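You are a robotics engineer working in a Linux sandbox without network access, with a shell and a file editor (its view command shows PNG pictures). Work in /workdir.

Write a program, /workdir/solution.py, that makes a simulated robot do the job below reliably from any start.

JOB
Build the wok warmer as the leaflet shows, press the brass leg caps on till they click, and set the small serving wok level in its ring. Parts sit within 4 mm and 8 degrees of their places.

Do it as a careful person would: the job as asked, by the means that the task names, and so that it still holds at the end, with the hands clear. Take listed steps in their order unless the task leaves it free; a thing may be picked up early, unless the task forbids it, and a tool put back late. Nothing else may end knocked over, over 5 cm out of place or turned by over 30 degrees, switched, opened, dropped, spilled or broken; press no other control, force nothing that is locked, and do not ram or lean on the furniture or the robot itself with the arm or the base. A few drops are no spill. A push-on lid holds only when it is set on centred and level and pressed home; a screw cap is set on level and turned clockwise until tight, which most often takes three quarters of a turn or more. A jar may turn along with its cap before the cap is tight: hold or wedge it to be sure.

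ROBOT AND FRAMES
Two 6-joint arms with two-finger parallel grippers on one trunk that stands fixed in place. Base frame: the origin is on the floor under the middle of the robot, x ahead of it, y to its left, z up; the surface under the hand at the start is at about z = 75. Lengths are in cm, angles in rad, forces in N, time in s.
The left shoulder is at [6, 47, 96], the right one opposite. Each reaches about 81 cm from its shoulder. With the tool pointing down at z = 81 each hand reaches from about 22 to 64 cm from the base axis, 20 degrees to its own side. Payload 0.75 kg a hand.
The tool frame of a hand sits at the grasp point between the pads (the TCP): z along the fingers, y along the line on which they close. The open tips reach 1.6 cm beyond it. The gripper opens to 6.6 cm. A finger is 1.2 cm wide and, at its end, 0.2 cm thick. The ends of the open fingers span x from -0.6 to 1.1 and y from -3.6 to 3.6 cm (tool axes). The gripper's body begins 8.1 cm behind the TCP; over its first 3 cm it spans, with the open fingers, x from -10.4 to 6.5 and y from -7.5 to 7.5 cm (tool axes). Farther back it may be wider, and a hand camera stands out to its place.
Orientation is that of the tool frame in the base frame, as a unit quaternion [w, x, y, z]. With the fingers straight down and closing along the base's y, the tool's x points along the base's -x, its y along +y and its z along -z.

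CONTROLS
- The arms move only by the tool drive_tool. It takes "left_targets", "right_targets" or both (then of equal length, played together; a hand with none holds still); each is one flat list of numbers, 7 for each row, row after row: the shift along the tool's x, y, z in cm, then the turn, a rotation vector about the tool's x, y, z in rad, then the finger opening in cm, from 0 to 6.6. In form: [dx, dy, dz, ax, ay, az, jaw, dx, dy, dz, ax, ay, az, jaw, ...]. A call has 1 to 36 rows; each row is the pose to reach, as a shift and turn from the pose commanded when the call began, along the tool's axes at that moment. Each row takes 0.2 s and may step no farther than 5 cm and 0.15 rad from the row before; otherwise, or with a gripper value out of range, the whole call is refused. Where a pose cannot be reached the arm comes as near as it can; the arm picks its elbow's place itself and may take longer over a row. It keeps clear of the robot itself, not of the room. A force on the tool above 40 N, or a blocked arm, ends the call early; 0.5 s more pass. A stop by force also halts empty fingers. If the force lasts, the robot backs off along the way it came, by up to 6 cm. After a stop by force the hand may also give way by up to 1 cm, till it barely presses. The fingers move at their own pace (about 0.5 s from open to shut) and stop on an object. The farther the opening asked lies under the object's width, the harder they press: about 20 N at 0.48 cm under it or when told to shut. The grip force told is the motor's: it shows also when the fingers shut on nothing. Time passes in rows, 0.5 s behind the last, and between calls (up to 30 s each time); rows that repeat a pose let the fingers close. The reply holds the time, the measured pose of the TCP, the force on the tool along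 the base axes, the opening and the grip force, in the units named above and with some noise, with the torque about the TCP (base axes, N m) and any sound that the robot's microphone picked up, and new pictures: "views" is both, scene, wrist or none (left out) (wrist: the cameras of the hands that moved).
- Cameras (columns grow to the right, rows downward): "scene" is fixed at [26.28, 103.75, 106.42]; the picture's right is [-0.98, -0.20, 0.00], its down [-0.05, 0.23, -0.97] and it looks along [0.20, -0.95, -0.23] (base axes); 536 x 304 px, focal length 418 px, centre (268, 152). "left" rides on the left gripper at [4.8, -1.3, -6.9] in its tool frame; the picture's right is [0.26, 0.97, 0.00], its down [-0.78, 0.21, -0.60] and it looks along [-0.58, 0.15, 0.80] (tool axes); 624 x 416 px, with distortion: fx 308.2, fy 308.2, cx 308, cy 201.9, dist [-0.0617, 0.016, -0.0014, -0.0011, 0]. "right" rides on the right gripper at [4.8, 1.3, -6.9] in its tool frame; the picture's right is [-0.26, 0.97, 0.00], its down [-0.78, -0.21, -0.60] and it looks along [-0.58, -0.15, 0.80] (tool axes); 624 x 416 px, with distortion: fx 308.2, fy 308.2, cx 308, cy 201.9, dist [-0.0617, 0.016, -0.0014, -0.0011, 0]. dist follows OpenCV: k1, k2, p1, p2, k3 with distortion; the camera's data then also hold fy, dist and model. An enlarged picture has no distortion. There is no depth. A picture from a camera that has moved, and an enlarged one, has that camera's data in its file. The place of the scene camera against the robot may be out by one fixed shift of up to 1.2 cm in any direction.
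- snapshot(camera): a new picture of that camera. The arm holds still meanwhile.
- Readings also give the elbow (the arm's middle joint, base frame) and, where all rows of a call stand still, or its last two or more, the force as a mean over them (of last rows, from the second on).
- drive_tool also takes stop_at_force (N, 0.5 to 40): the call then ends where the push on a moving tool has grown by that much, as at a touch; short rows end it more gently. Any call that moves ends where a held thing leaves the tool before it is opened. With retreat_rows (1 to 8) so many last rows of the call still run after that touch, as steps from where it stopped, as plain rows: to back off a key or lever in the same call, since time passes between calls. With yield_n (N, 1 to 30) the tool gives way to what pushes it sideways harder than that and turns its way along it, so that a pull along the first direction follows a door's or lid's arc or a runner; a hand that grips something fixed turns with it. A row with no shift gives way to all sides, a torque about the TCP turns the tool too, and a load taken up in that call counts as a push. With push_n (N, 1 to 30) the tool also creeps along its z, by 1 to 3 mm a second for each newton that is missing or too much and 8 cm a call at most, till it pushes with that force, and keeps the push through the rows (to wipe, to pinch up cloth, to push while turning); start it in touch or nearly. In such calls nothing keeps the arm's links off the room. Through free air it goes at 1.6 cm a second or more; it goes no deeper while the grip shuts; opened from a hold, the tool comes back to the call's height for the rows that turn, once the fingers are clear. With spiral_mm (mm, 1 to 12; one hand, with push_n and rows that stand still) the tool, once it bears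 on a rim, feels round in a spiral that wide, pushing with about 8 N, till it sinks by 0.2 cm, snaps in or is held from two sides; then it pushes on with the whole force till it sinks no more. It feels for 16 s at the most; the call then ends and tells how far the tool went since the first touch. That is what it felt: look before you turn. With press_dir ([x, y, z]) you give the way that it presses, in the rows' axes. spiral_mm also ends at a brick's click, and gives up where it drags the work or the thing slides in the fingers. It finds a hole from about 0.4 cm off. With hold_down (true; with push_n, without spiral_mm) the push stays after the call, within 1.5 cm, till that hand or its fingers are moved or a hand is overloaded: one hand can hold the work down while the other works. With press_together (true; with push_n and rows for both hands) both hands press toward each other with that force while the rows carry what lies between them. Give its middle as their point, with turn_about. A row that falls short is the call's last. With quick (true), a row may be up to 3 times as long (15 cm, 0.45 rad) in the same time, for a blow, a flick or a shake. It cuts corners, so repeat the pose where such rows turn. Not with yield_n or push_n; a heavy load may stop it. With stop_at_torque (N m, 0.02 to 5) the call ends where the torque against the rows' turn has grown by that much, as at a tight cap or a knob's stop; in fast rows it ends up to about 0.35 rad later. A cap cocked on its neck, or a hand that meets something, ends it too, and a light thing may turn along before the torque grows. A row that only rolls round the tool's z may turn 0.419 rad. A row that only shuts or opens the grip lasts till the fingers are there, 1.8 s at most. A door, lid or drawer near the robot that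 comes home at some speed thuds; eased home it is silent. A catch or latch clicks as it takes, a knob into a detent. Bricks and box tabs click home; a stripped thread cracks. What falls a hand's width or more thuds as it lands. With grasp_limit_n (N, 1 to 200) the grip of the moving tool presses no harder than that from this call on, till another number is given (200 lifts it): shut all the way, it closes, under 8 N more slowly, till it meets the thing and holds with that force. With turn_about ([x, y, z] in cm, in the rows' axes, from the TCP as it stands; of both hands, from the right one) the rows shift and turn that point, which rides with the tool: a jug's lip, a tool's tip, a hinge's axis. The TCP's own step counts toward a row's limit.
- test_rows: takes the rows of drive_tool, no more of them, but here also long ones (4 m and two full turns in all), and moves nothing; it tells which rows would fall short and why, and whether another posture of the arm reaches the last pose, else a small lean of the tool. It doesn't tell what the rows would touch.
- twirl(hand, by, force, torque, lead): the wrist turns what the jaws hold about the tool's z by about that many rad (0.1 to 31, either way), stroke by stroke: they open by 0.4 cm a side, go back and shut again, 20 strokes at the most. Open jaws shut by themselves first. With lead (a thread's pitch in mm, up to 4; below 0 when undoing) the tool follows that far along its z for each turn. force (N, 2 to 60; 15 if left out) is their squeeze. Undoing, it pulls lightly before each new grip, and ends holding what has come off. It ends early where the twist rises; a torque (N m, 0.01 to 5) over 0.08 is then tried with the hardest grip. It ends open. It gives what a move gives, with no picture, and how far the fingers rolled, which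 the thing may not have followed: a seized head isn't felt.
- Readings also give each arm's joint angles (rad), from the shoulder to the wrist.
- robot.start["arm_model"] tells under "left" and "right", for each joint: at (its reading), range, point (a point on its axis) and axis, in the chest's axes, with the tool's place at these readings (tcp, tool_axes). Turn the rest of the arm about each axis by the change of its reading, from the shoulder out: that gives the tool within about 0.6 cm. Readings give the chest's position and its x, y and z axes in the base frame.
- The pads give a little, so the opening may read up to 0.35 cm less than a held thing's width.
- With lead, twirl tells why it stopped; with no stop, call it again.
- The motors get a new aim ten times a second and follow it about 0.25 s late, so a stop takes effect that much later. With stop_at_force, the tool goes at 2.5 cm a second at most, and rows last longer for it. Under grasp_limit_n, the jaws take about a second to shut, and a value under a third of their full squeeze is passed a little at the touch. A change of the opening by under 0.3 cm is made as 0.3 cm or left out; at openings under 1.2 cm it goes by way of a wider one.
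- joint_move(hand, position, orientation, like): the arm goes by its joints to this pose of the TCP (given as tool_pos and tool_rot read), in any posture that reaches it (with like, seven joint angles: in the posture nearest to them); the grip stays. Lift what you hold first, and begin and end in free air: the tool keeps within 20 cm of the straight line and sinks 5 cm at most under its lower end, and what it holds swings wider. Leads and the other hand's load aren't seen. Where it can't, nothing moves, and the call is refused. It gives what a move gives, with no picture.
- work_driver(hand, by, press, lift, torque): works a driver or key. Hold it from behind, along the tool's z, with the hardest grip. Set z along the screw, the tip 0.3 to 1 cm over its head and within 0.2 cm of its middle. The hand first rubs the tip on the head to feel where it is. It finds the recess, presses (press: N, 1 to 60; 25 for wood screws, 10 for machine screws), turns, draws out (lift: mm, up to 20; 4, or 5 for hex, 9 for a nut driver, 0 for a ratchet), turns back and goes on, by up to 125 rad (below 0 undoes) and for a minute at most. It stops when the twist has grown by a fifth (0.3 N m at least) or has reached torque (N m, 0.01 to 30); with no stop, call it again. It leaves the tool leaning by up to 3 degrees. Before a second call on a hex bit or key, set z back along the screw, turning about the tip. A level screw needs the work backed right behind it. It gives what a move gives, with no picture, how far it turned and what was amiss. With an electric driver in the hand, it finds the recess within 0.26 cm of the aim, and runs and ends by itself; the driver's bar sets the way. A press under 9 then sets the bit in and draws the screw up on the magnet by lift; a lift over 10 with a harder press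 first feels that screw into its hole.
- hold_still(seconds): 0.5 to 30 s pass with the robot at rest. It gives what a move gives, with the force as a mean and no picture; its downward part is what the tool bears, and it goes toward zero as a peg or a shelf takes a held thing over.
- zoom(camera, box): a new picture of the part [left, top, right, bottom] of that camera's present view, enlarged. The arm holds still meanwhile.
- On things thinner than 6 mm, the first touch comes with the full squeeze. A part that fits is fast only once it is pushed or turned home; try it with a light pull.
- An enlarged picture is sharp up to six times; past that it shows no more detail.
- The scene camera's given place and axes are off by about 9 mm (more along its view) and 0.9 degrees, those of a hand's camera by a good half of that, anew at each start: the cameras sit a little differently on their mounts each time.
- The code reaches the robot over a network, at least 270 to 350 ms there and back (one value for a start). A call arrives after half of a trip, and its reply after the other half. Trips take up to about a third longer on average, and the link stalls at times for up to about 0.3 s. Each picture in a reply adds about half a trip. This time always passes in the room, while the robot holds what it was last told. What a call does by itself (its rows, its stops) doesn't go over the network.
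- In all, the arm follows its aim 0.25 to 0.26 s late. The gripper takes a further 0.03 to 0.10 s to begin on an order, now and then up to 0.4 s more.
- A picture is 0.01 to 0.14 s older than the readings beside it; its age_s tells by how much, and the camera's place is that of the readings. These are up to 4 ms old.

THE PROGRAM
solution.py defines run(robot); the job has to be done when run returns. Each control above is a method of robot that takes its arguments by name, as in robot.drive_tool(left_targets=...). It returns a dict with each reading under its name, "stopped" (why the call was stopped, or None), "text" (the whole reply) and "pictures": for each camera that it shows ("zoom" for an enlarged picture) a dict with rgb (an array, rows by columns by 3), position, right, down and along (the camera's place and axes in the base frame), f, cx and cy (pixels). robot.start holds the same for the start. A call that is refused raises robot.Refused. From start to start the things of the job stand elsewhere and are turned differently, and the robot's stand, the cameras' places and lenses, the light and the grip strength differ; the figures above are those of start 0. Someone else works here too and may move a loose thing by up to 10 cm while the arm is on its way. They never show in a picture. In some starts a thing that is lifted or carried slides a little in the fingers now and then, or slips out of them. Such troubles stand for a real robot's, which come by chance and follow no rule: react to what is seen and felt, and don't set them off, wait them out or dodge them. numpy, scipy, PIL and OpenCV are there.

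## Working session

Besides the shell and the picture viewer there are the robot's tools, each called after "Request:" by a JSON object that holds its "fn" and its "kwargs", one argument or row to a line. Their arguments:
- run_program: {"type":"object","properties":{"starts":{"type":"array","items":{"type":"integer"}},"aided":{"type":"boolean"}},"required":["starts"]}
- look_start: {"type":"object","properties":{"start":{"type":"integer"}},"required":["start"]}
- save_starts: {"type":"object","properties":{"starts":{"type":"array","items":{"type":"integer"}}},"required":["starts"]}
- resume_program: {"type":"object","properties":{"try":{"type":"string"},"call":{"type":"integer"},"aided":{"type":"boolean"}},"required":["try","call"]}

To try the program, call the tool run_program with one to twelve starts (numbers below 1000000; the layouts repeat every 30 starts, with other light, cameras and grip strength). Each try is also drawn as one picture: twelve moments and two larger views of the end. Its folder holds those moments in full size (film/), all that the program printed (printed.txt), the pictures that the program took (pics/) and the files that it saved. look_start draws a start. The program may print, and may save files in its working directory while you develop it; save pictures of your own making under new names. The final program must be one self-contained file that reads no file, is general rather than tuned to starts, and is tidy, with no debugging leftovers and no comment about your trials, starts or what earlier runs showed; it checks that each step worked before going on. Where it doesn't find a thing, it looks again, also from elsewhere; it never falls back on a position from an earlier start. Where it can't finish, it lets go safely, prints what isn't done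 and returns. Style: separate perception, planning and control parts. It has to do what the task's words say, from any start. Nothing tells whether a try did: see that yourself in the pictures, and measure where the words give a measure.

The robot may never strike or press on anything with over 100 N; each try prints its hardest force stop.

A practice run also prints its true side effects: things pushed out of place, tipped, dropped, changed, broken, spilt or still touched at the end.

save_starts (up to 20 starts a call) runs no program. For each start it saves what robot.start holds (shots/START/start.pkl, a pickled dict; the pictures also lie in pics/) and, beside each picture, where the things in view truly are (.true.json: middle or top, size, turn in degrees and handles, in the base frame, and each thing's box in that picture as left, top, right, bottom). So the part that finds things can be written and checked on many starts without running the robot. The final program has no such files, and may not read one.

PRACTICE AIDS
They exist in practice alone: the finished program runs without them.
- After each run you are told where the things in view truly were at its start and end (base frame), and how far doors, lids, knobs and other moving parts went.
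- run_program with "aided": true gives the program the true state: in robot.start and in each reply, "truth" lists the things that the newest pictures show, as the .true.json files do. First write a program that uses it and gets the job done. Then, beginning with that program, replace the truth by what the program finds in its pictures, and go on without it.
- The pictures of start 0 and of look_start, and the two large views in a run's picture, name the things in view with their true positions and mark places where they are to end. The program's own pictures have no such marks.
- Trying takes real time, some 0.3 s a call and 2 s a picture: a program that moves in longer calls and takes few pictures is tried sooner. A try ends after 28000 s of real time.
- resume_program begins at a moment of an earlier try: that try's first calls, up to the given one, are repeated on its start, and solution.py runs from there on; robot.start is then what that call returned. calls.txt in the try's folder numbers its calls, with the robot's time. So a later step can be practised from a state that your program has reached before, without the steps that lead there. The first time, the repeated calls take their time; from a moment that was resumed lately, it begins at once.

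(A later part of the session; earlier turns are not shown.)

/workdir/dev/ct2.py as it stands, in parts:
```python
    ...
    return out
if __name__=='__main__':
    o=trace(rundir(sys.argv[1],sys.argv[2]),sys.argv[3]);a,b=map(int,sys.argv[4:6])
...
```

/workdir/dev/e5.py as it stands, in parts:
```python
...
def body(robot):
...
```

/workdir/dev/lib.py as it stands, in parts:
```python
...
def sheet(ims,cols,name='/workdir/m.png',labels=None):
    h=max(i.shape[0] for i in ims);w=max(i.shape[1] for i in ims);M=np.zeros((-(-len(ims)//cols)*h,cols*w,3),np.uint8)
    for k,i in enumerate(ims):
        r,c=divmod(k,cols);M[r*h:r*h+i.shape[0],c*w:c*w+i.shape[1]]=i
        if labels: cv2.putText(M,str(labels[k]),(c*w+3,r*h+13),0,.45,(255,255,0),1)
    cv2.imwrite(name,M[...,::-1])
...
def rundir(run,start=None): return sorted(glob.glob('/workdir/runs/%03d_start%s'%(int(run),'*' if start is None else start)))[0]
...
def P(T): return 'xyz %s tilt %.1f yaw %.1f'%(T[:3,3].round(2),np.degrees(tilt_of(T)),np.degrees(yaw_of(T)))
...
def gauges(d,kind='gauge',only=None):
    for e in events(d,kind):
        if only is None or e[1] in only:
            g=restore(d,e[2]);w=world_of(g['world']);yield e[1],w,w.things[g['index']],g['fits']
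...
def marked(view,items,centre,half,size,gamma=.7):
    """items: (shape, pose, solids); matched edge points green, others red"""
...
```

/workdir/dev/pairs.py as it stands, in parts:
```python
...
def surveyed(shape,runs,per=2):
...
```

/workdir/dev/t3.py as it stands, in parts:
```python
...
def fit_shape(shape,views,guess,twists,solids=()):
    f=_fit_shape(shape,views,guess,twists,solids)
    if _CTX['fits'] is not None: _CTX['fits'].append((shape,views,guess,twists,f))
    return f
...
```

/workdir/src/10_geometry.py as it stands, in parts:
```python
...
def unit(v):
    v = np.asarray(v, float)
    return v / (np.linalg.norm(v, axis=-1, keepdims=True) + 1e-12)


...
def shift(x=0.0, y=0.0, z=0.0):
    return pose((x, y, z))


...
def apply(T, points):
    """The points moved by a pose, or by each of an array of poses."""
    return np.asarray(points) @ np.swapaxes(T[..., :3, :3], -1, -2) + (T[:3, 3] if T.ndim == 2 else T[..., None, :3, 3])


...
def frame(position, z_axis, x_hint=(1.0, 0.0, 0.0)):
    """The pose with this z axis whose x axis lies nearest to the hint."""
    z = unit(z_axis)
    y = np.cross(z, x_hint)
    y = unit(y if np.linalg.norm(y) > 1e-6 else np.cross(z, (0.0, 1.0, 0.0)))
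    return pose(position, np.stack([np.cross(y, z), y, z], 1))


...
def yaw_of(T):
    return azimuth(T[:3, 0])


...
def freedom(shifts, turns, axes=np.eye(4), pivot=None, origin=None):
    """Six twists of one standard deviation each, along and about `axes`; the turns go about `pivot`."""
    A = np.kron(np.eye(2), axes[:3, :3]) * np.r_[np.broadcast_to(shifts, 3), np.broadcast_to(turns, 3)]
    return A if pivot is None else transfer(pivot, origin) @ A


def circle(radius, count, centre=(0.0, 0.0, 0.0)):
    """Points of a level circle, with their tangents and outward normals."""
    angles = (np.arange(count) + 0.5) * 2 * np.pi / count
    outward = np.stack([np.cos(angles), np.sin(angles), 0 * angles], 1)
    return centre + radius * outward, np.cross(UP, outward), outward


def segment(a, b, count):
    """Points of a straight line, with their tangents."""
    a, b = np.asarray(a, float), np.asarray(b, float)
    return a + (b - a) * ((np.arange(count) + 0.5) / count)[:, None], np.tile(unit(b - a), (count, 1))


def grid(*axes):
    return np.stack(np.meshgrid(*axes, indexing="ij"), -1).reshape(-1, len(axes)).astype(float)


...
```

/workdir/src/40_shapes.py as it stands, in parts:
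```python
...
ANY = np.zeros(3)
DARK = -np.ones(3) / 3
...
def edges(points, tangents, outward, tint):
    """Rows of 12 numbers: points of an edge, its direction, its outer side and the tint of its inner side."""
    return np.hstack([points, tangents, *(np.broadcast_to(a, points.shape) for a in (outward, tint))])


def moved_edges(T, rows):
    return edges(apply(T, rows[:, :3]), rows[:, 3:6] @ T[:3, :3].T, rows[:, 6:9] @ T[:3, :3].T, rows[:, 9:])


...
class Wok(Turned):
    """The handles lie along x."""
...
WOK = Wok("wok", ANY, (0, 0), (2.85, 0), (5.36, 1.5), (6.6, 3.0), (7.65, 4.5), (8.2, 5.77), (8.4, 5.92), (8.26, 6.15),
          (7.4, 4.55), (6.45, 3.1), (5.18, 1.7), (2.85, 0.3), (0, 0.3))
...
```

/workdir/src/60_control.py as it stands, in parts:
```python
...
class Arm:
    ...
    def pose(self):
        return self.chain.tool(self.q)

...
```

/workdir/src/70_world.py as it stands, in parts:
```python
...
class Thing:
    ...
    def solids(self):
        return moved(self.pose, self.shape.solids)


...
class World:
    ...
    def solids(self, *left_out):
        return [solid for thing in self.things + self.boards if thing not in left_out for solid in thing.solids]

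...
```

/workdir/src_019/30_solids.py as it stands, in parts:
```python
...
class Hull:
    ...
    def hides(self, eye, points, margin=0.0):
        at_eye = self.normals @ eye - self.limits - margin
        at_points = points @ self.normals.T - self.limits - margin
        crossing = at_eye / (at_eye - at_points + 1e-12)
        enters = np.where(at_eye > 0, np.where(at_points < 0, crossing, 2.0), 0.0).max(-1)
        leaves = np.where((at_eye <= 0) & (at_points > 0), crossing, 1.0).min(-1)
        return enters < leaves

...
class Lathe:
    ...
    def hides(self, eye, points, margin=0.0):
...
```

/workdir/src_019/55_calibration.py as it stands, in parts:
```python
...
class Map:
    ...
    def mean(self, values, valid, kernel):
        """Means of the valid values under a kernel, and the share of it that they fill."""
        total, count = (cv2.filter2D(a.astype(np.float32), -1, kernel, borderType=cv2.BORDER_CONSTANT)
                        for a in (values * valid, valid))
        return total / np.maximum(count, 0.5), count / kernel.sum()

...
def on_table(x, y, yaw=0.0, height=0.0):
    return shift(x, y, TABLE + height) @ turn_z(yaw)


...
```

View /workdir/m.png

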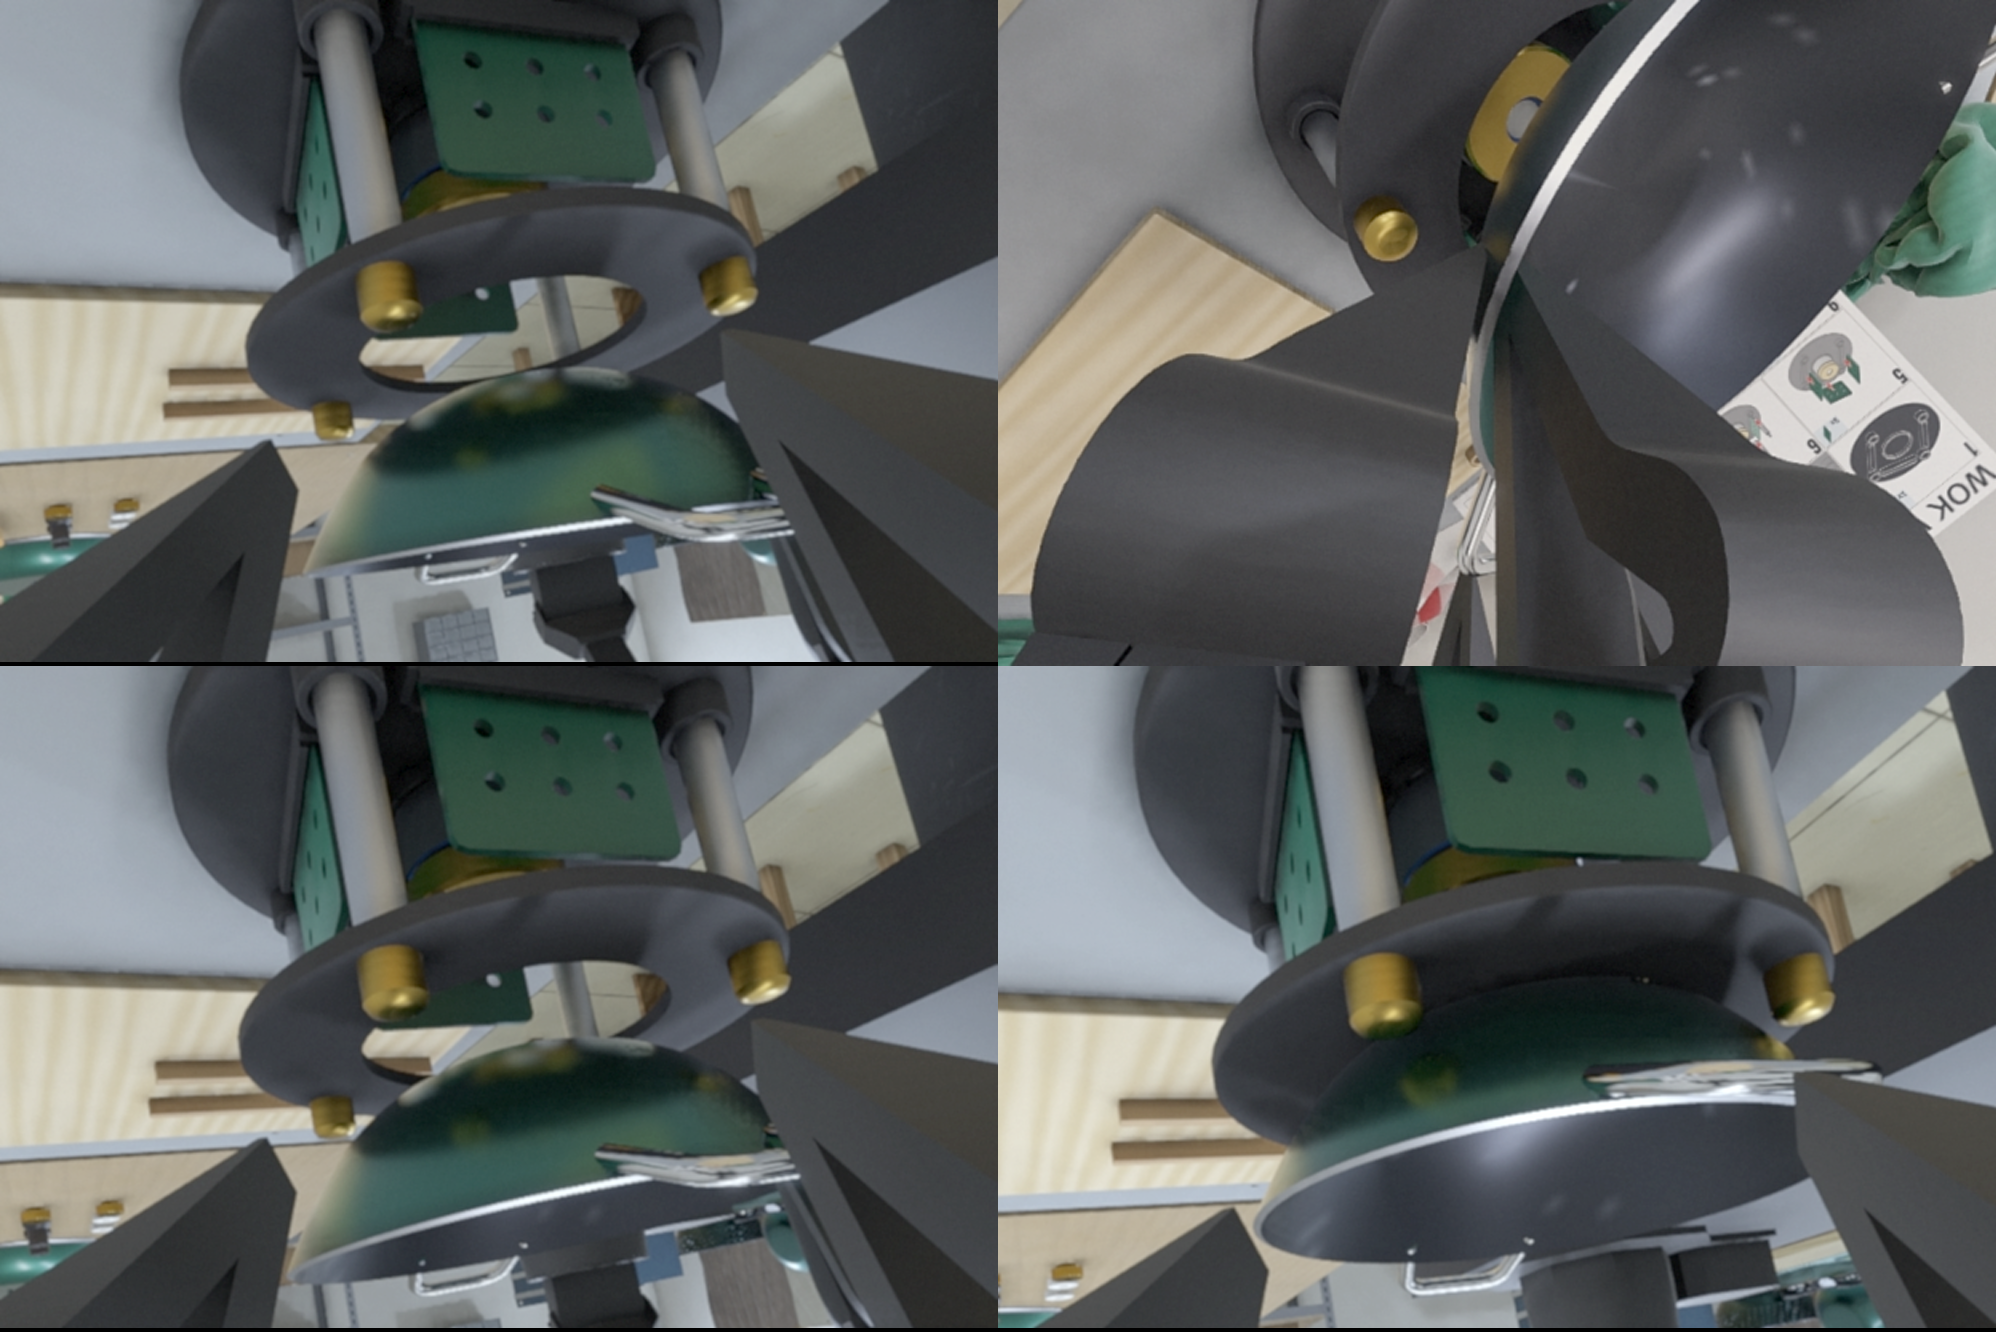

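```bash
cd /workdir/dev; cat > w1.py <<'E'
from pairs import *
np.set_printoptions(precision=2,suppress=True,linewidth=200)
class W2(Turned):
    def outline(self, eye):
        lines=[circle(*self.RIMC)[:2]+(self.BEAD,)]
        for side in (-1, 1):
            for a, b in zip(self.HANDLE[:-1] * (side, 1, 1), self.HANDLE[1:] * (side, 1, 1)):
                lines.append(segment(a, b, int(np.linalg.norm(b - a) / 0.4)+1)+(self.WIRE,))
        found=[]
        for points,tangents,r in lines:
            across = unit(np.cross(tangents, eye - points))
            found += [edges(points + s * r * across, tangents, s * across, ANY) for s in (-1, 1)]
        wires = np.vstack(found);bowl=super().outline(eye)
        found = [bowl[bowl[:,2]<self.RIMC[2][2]-.2], wires[~self.body.hides(eye, wires[:, :3]+0.25*unit(eye-wires[:,:3]))]]
        for rivet in self.RIVETS[~self.body.hides(eye, self.RIVETS * (0.96, 0.96, 1))]:
            found.append(moved_edges(frame(rivet, eye - rivet), edges(*circle(self.RIVET, 12), -DARK)))
        return np.vstack(found)
def make(R,H,bead,r0,r1,r2,r3,r4,ax,ay,az,bx,by,bz,cx,cy,cz,wire,vx,vy,vz):
    s=W2('wok',ANY,(0,0),(r0,0),(r1,.8),(r2,1.8),(r3,3.0),(r4,4.2),(R+.05,H),(R-.1,H),(r4-.18,4.2),(r3-.2,3.0),(r2-.25,1.8),(r1-.3,.85),(r0,.2),(0,.2))
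    s.RIMC=(R,100,(0,0,H));s.BEAD=bead;s.WIRE=wire;s.RIVET=.115
    h=np.array([[ax,ay,az],[bx,by,bz],[cx,cy,cz]]);s.HANDLE=np.vstack([h*(1,-1,1),h[::-1]]);s.RIVETS=grid((-vx,vx),(-vy,vy),(vz,));return s
D=[]
for n,w,th,F in gauges(rundir(23,3),'gauge',only=[69,78,86,92]): D.append(dict(views=F[0]['views'],pose=th.pose@shift(z=.7),solids=w.solids(th),flat=False))
for n,w,th,F in gauges(rundir(23,3),'inspect',only=[56]): D.append(dict(views=F[0]['views'],pose=th.pose@shift(z=.7),solids=[],flat=True))
for e in surveyed(WOK,(18,19),2)[:6]: D.append(dict(views=e['views'],pose=on_table(*e['pose'][:2,3],yaw_of(e['pose']),.9),solids=[],flat=True))
def score(S,keep=False,k=1,show=False):
    out=[]
    for e in D:
        T=e['pose']
        f=fit_shape(S,e['views'],T,k*(freedom((.1,.1,.03),(.003,.003,.02)) if e['flat'] else freedom(.1,.01,pivot=apply(T,S.middle),origin=T[:3,3])),e['solids'])
        if keep: e['pose']=on_table(*f.pose[:2,3],yaw_of(f.pose),.9) if e['flat'] else f.pose
        out.append(f.support*(1 if e['flat'] else 1.7))
        if show: print('%.2f'%f.support,P(f.pose))
    return np.mean(out)
if __name__=='__main__':
    p=dict(R=8.25,H=5.35,bead=.13,r0=3.2,r1=5.2,r2=6.4,r3=7.3,r4=7.9,ax=7.8,ay=2.2,az=4.75,bx=10.4,by=2.1,bz=5.8,cx=11.1,cy=1.5,cz=6.05,wire=.17,vx=7.7,vy=2.25,vz=4.8)
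    st=dict(R=.06,H=.1,bead=.03,r0=.3,r1=.15,r2=.12,r3=.1,r4=.1,az=.15,bz=.15,cz=.15,cx=.1,bx=.15,ax=.15,ay=.1,by=.1,cy=.15,wire=.03,vz=.1,vx=.08,vy=.06)
    score(make(**p),True,4);best=score(make(**p),True,2,True)
    for r in range(3):
        best=score(make(**p),True,2);best=score(make(**p),True)
        for k,s in st.items():
            s=s/(1+.5*r);c=[(score(make(**{**p,k:p[k]+d*s})),round(p[k]+d*s,3)) for d in(-2,-1,1,2)[r>0:4-(r>0)]];v,x=max(c)
            if v>best+.0005: p[k]=x;best=score(make(**p),True)
        print('%.3f'%best,p,flush=True)
    S=make(**p);score(S,True,1,True)
    sheet([marked(v,[(S,e['pose'],e['solids'])],apply(e['pose'],S.middle),12,660) for e,js in zip([D[1],D[3],D[5],D[7]],((0,1),(0,1),(0,),(0,))) for v in [e['views'][j] for j in js]],3)
E
time python w1.py
```

```text
0.48 xyz [37.7   5.85 86.44] tilt 2.7 yaw 99.7
0.47 xyz [38.25  6.22 85.84] tilt 1.5 yaw 98.6
0.48 xyz [38.15  5.97 84.82] tilt 0.7 yaw 97.6
0.49 xyz [37.93  6.01 83.53] tilt 1.8 yaw 98.9
0.48 xyz [58.05 34.29 75.89] tilt 0.3 yaw 92.5
0.41 xyz [60.89 33.39 75.87] tilt 0.2 yaw 17.6
0.50 xyz [65.03 23.76 75.93] tilt 1.2 yaw 87.0
0.50 xyz [58.01 34.32 75.89] tilt 0.9 yaw 92.4
0.46 xyz [58.49 34.29 75.85] tilt 0.4 yaw 92.1
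0.47 xyz [60.87 33.38 75.89] tilt 0.2 yaw 85.7
0.50 xyz [65.07 23.78 75.95] tilt 1.2 yaw 87.0
0.703 {'R': 8.37, 'H': 5.35, 'bead': 0.07, 'r0': 3.5, 'r1': 5.2, 'r2': 6.28, 'r3': 7.2, 'r4': 7.9, 'ax': 7.95, 'ay': 2.2, 'az': 4.75, 'bx': 10.1, 'by': 2.1, 'bz': 5.8, 'cx': 10.9, 'cy': 1.35, 'cz': 5.75, 'wire': 0.17, 'vx': 7.7, 'vy': 2.31, 'vz': 4.9}
0.715 {'R': 8.37, 'H': 5.35, 'bead': 0.05, 'r0': 3.5, 'r1': 5.2, 'r2': 6.28, 'r3': 7.2, 'r4': 7.9, 'ax': 7.95, 'ay': 2.2, 'az': 4.75, 'bx': 10.1, 'by': 2.1, 'bz': 5.8, 'cx': 10.967, 'cy': 1.35, 'cz': 5.75, 'wire': 0.17, 'vx': 7.753, 'vy': 2.35, 'vz': 4.9}
0.772 {'R': 8.34, 'H': 5.35, 'bead': 0.035, 'r0': 3.5, 'r1': 5.125, 'r2': 6.28, 'r3': 7.2, 'r4': 7.9, 'ax': 7.95, 'ay': 2.25, 'az': 4.75, 'bx': 10.1, 'by': 2.1, 'bz': 5.725, 'cx': 10.967, 'cy': 1.35, 'cz': 5.825, 'wire': 0.17, 'vx': 7.753, 'vy': 2.35, 'vz': 4.9}
0.56 xyz [37.58  5.83 86.43] tilt 3.3 yaw 99.3
0.58 xyz [38.09  6.23 85.8 ] tilt 0.9 yaw 97.5
0.57 xyz [38.1   5.98 84.72] tilt 0.4 yaw 96.7
0.58 xyz [37.92  5.97 83.42] tilt 1.8 yaw 99.1
0.58 xyz [57.98 34.31 75.95] tilt 0.2 yaw 92.5
0.56 xyz [60.82 33.38 76.02] tilt 0.1 yaw 15.1
0.69 xyz [64.86 23.76 75.93] tilt 0.1 yaw 87.4
0.74 xyz [58.03 34.35 75.91] tilt 0.1 yaw 92.3
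0.67 xyz [58.47 34.3  75.94] tilt 0.1 yaw 91.7
0.65 xyz [60.79 33.35 76.04] tilt 0.1 yaw 87.7
0.68 xyz [64.89 23.76 75.95] tilt 0.0 yaw 87.5
real	3m27.852s
user	5m19.598s
sys	0m0.608s
```

View /workdir/m.png

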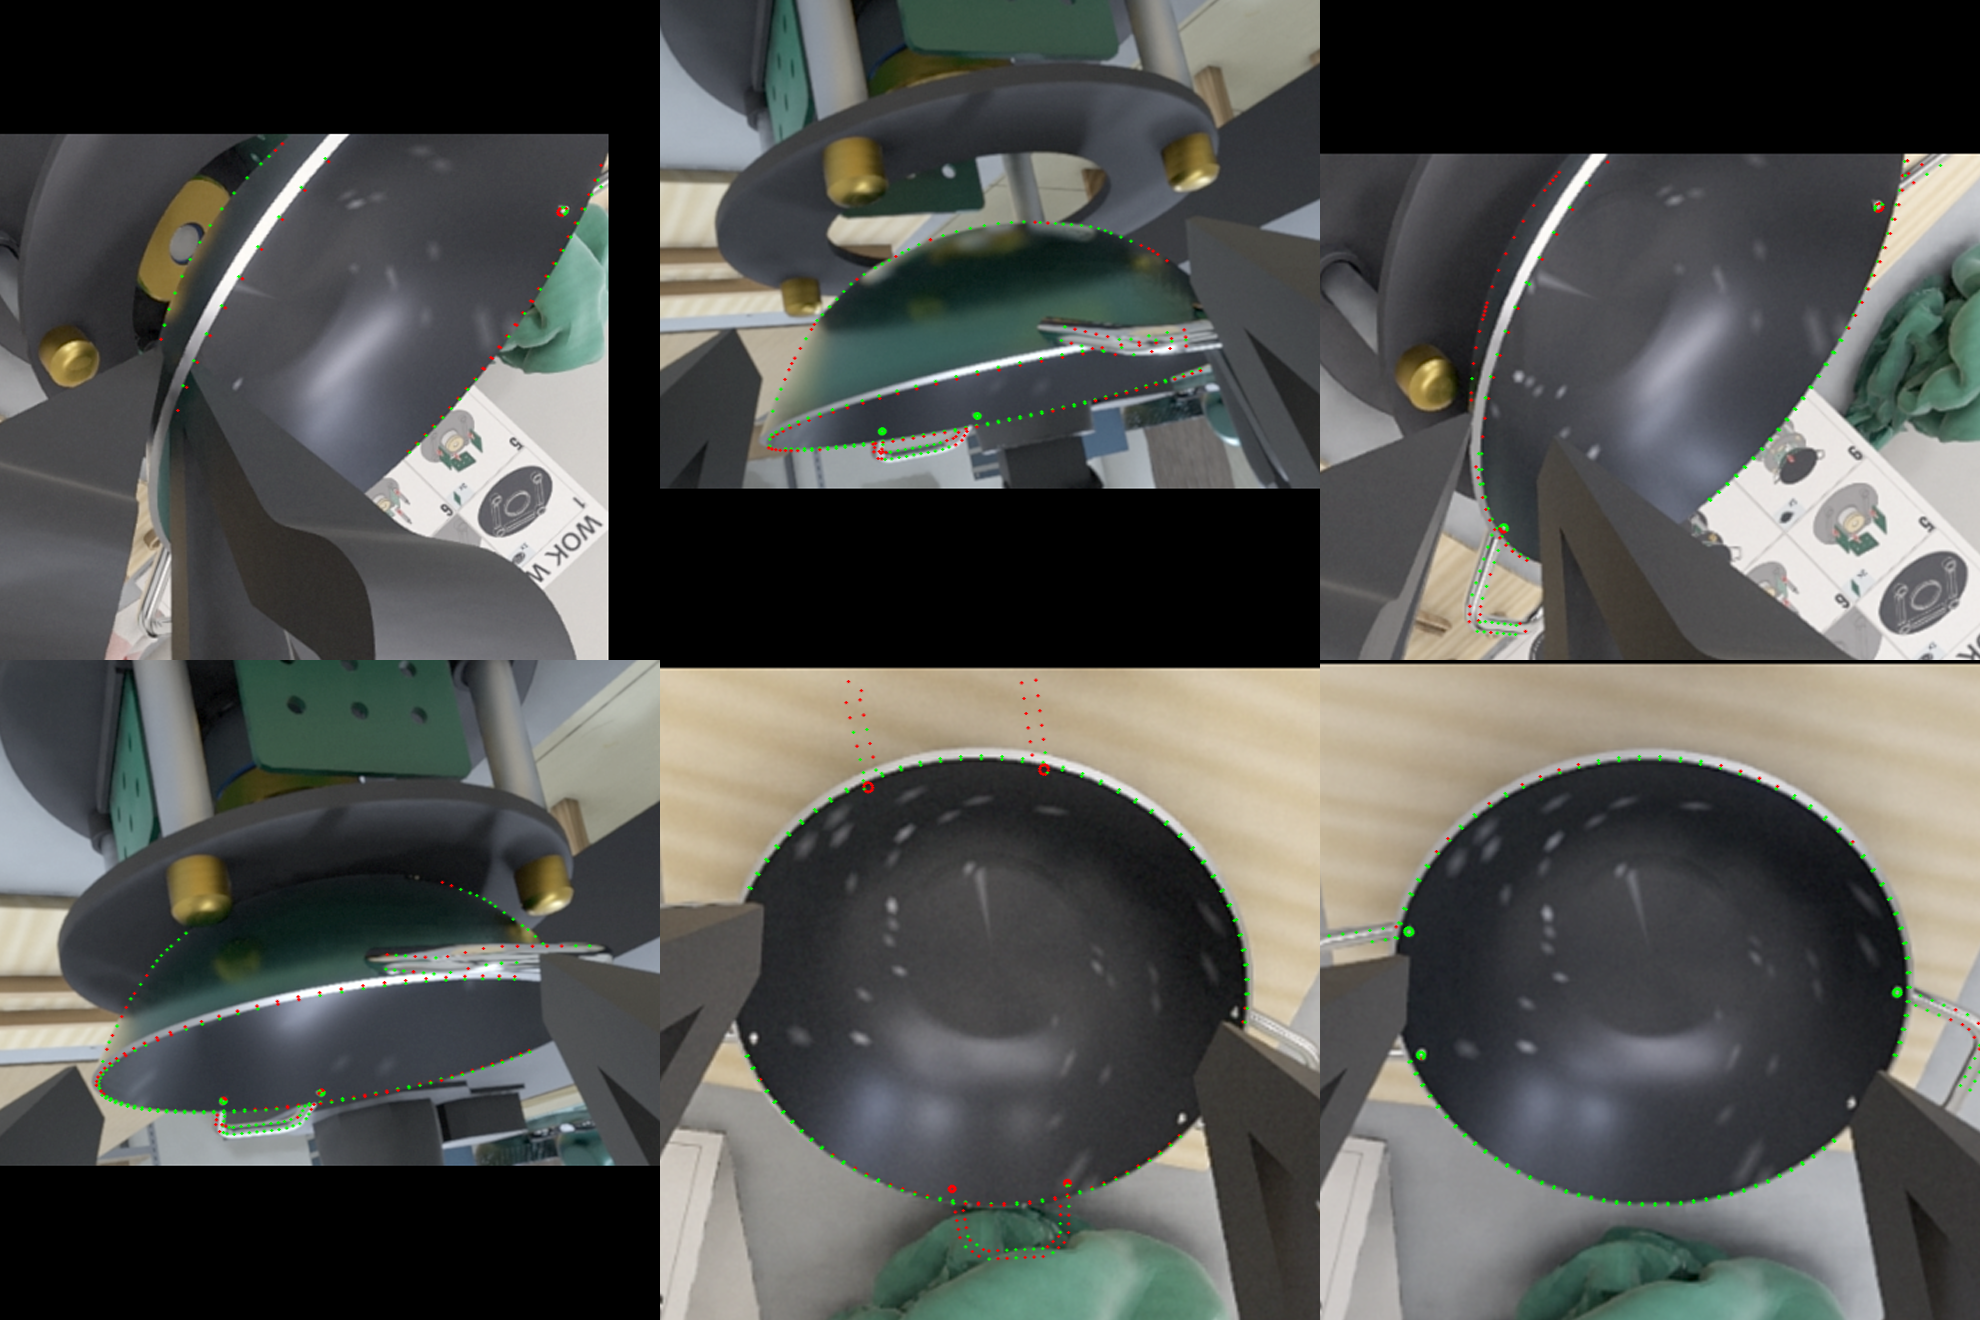

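```bash
cd /workdir/dev; cat > w2.py <<'E'
import w1
from w1 import *
del D[5]
def make(R,H,Ro,Ho,r0,r1,r2,r3,r4,ax,ay,az,bx,by,bz,cx,cy,cz,wire,vx,vy,vz):
    s=Wok('wok',ANY,(0,0),(r0,0),(r1,.8),(r2,1.8),(r3,3.0),(r4,4.2),(Ro,Ho),(R,H),(r4-.25,4.3),(r3-.25,3.15),(r2-.25,2.0),(r1-.2,1.03),(r0-.1,.28),(0,.28))
    s.WIRE=wire
    h=np.array([[ax,ay,az],[bx,by,bz],[cx,cy,cz]]);s.HANDLE=np.vstack([h*(1,-1,1),h[::-1]]);s.RIVETS=grid((-vx,vx),(-vy,vy),(vz,));return s
p=dict(R=8.22,H=5.45,Ro=8.4,Ho=5.25,r0=3.3,r1=5.125,r2=6.28,r3=7.2,r4=7.9,ax=7.85,ay=2.25,az=4.65,bx=10.2,by=2.1,bz=5.75,cx=11.0,cy=1.4,cz=5.95,wire=.18,vx=7.7,vy=2.33,vz=4.9)
st=dict(R=.05,H=.06,Ro=.05,Ho=.06,r0=.3,r1=.12,r2=.1,r3=.08,r4=.08,az=.12,bz=.12,cz=.12,cx=.1,bx=.15,ax=.15,ay=.1,by=.1,cy=.15,wire=.03,vz=.08,vx=.06,vy=.06)
score(make(**p),True,4);best=score(make(**p),True,2,True)
for r in range(3):
    best=score(make(**p),True,2);best=score(make(**p),True)
    for k,s in st.items():
        s=s/(1+.5*r);c=[(score(make(**{**p,k:p[k]+d*s})),round(p[k]+d*s,3)) for d in(-2,-1,1,2)[r>0:4-(r>0)]];v,x=max(c)
        if v>best+.0005: p[k]=x;best=score(make(**p),True)
    print('%.3f'%best,p,flush=True)
S=make(**p);score(S,True,1,True)
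sheet([marked(v,[(S,e['pose'],e['solids'])],apply(e['pose'],S.middle),12,600) for e,js in zip([D[1],D[3],D[5],D[7]],((0,1),(0,1),(0,),(0,))) for v in [e['views'][j] for j in js]],3)
E
time python w2.py
```

```text
0.54 xyz [37.59  5.85 86.35] tilt 3.1 yaw 100.6
0.56 xyz [38.1   6.29 85.72] tilt 0.9 yaw 97.9
0.54 xyz [38.15  6.08 84.63] tilt 0.3 yaw 96.8
0.53 xyz [37.82  5.99 83.4 ] tilt 1.8 yaw 99.4
0.56 xyz [57.89 34.28 75.92] tilt 0.4 yaw 92.5
0.66 xyz [64.75 23.76 75.99] tilt 0.4 yaw 87.2
0.70 xyz [57.92 34.34 75.97] tilt 0.3 yaw 92.7
0.69 xyz [58.32 34.25 76.07] tilt 0.4 yaw 91.7
0.70 xyz [60.64 33.36 76.13] tilt 0.3 yaw 86.9
0.67 xyz [64.77 23.77 76.02] tilt 0.3 yaw 87.2
0.923 {'R': 8.32, 'H': 5.39, 'Ro': 8.3, 'Ho': 5.25, 'r0': 3.3, 'r1': 5.005, 'r2': 6.18, 'r3': 7.2, 'r4': 7.9, 'ax': 7.85, 'ay': 2.25, 'az': 4.77, 'bx': 10.2, 'by': 2.1, 'bz': 5.87, 'cx': 11.0, 'cy': 1.4, 'cz': 5.83, 'wire': 0.18, 'vx': 7.76, 'vy': 2.33, 'vz': 4.98}
0.931 {'R': 8.32, 'H': 5.39, 'Ro': 8.3, 'Ho': 5.25, 'r0': 3.3, 'r1': 5.085, 'r2': 6.247, 'r3': 7.2, 'r4': 7.9, 'ax': 7.75, 'ay': 2.317, 'az': 4.77, 'bx': 10.2, 'by': 2.1, 'bz': 5.87, 'cx': 11.0, 'cy': 1.4, 'cz': 5.83, 'wire': 0.18, 'vx': 7.72, 'vy': 2.33, 'vz': 4.927}
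0.931 {'R': 8.32, 'H': 5.39, 'Ro': 8.3, 'Ho': 5.25, 'r0': 3.3, 'r1': 5.085, 'r2': 6.247, 'r3': 7.2, 'r4': 7.9, 'ax': 7.75, 'ay': 2.317, 'az': 4.77, 'bx': 10.2, 'by': 2.1, 'bz': 5.87, 'cx': 11.0, 'cy': 1.4, 'cz': 5.83, 'wire': 0.18, 'vx': 7.72, 'vy': 2.33, 'vz': 4.967}
0.67 xyz [37.57  5.83 86.38] tilt 3.0 yaw 98.9
0.71 xyz [38.11  6.23 85.75] tilt 1.1 yaw 97.6
0.71 xyz [38.16  5.99 84.66] tilt 0.6 yaw 97.4
0.76 xyz [37.91  5.97 83.39] tilt 1.9 yaw 98.9
0.74 xyz [57.97 34.3  75.92] tilt 0.1 yaw 92.7
0.75 xyz [64.83 23.76 75.91] tilt 0.1 yaw 87.4
0.81 xyz [58.01 34.35 75.9 ] tilt 0.1 yaw 92.3
0.74 xyz [58.44 34.29 75.93] tilt 0.1 yaw 91.6
0.71 xyz [60.76 33.35 76.03] tilt 0.1 yaw 87.7
0.74 xyz [64.86 23.77 75.93] tilt 0.1 yaw 87.5
real	2m47.133s
user	4m24.419s
sys	0m0.198s
```

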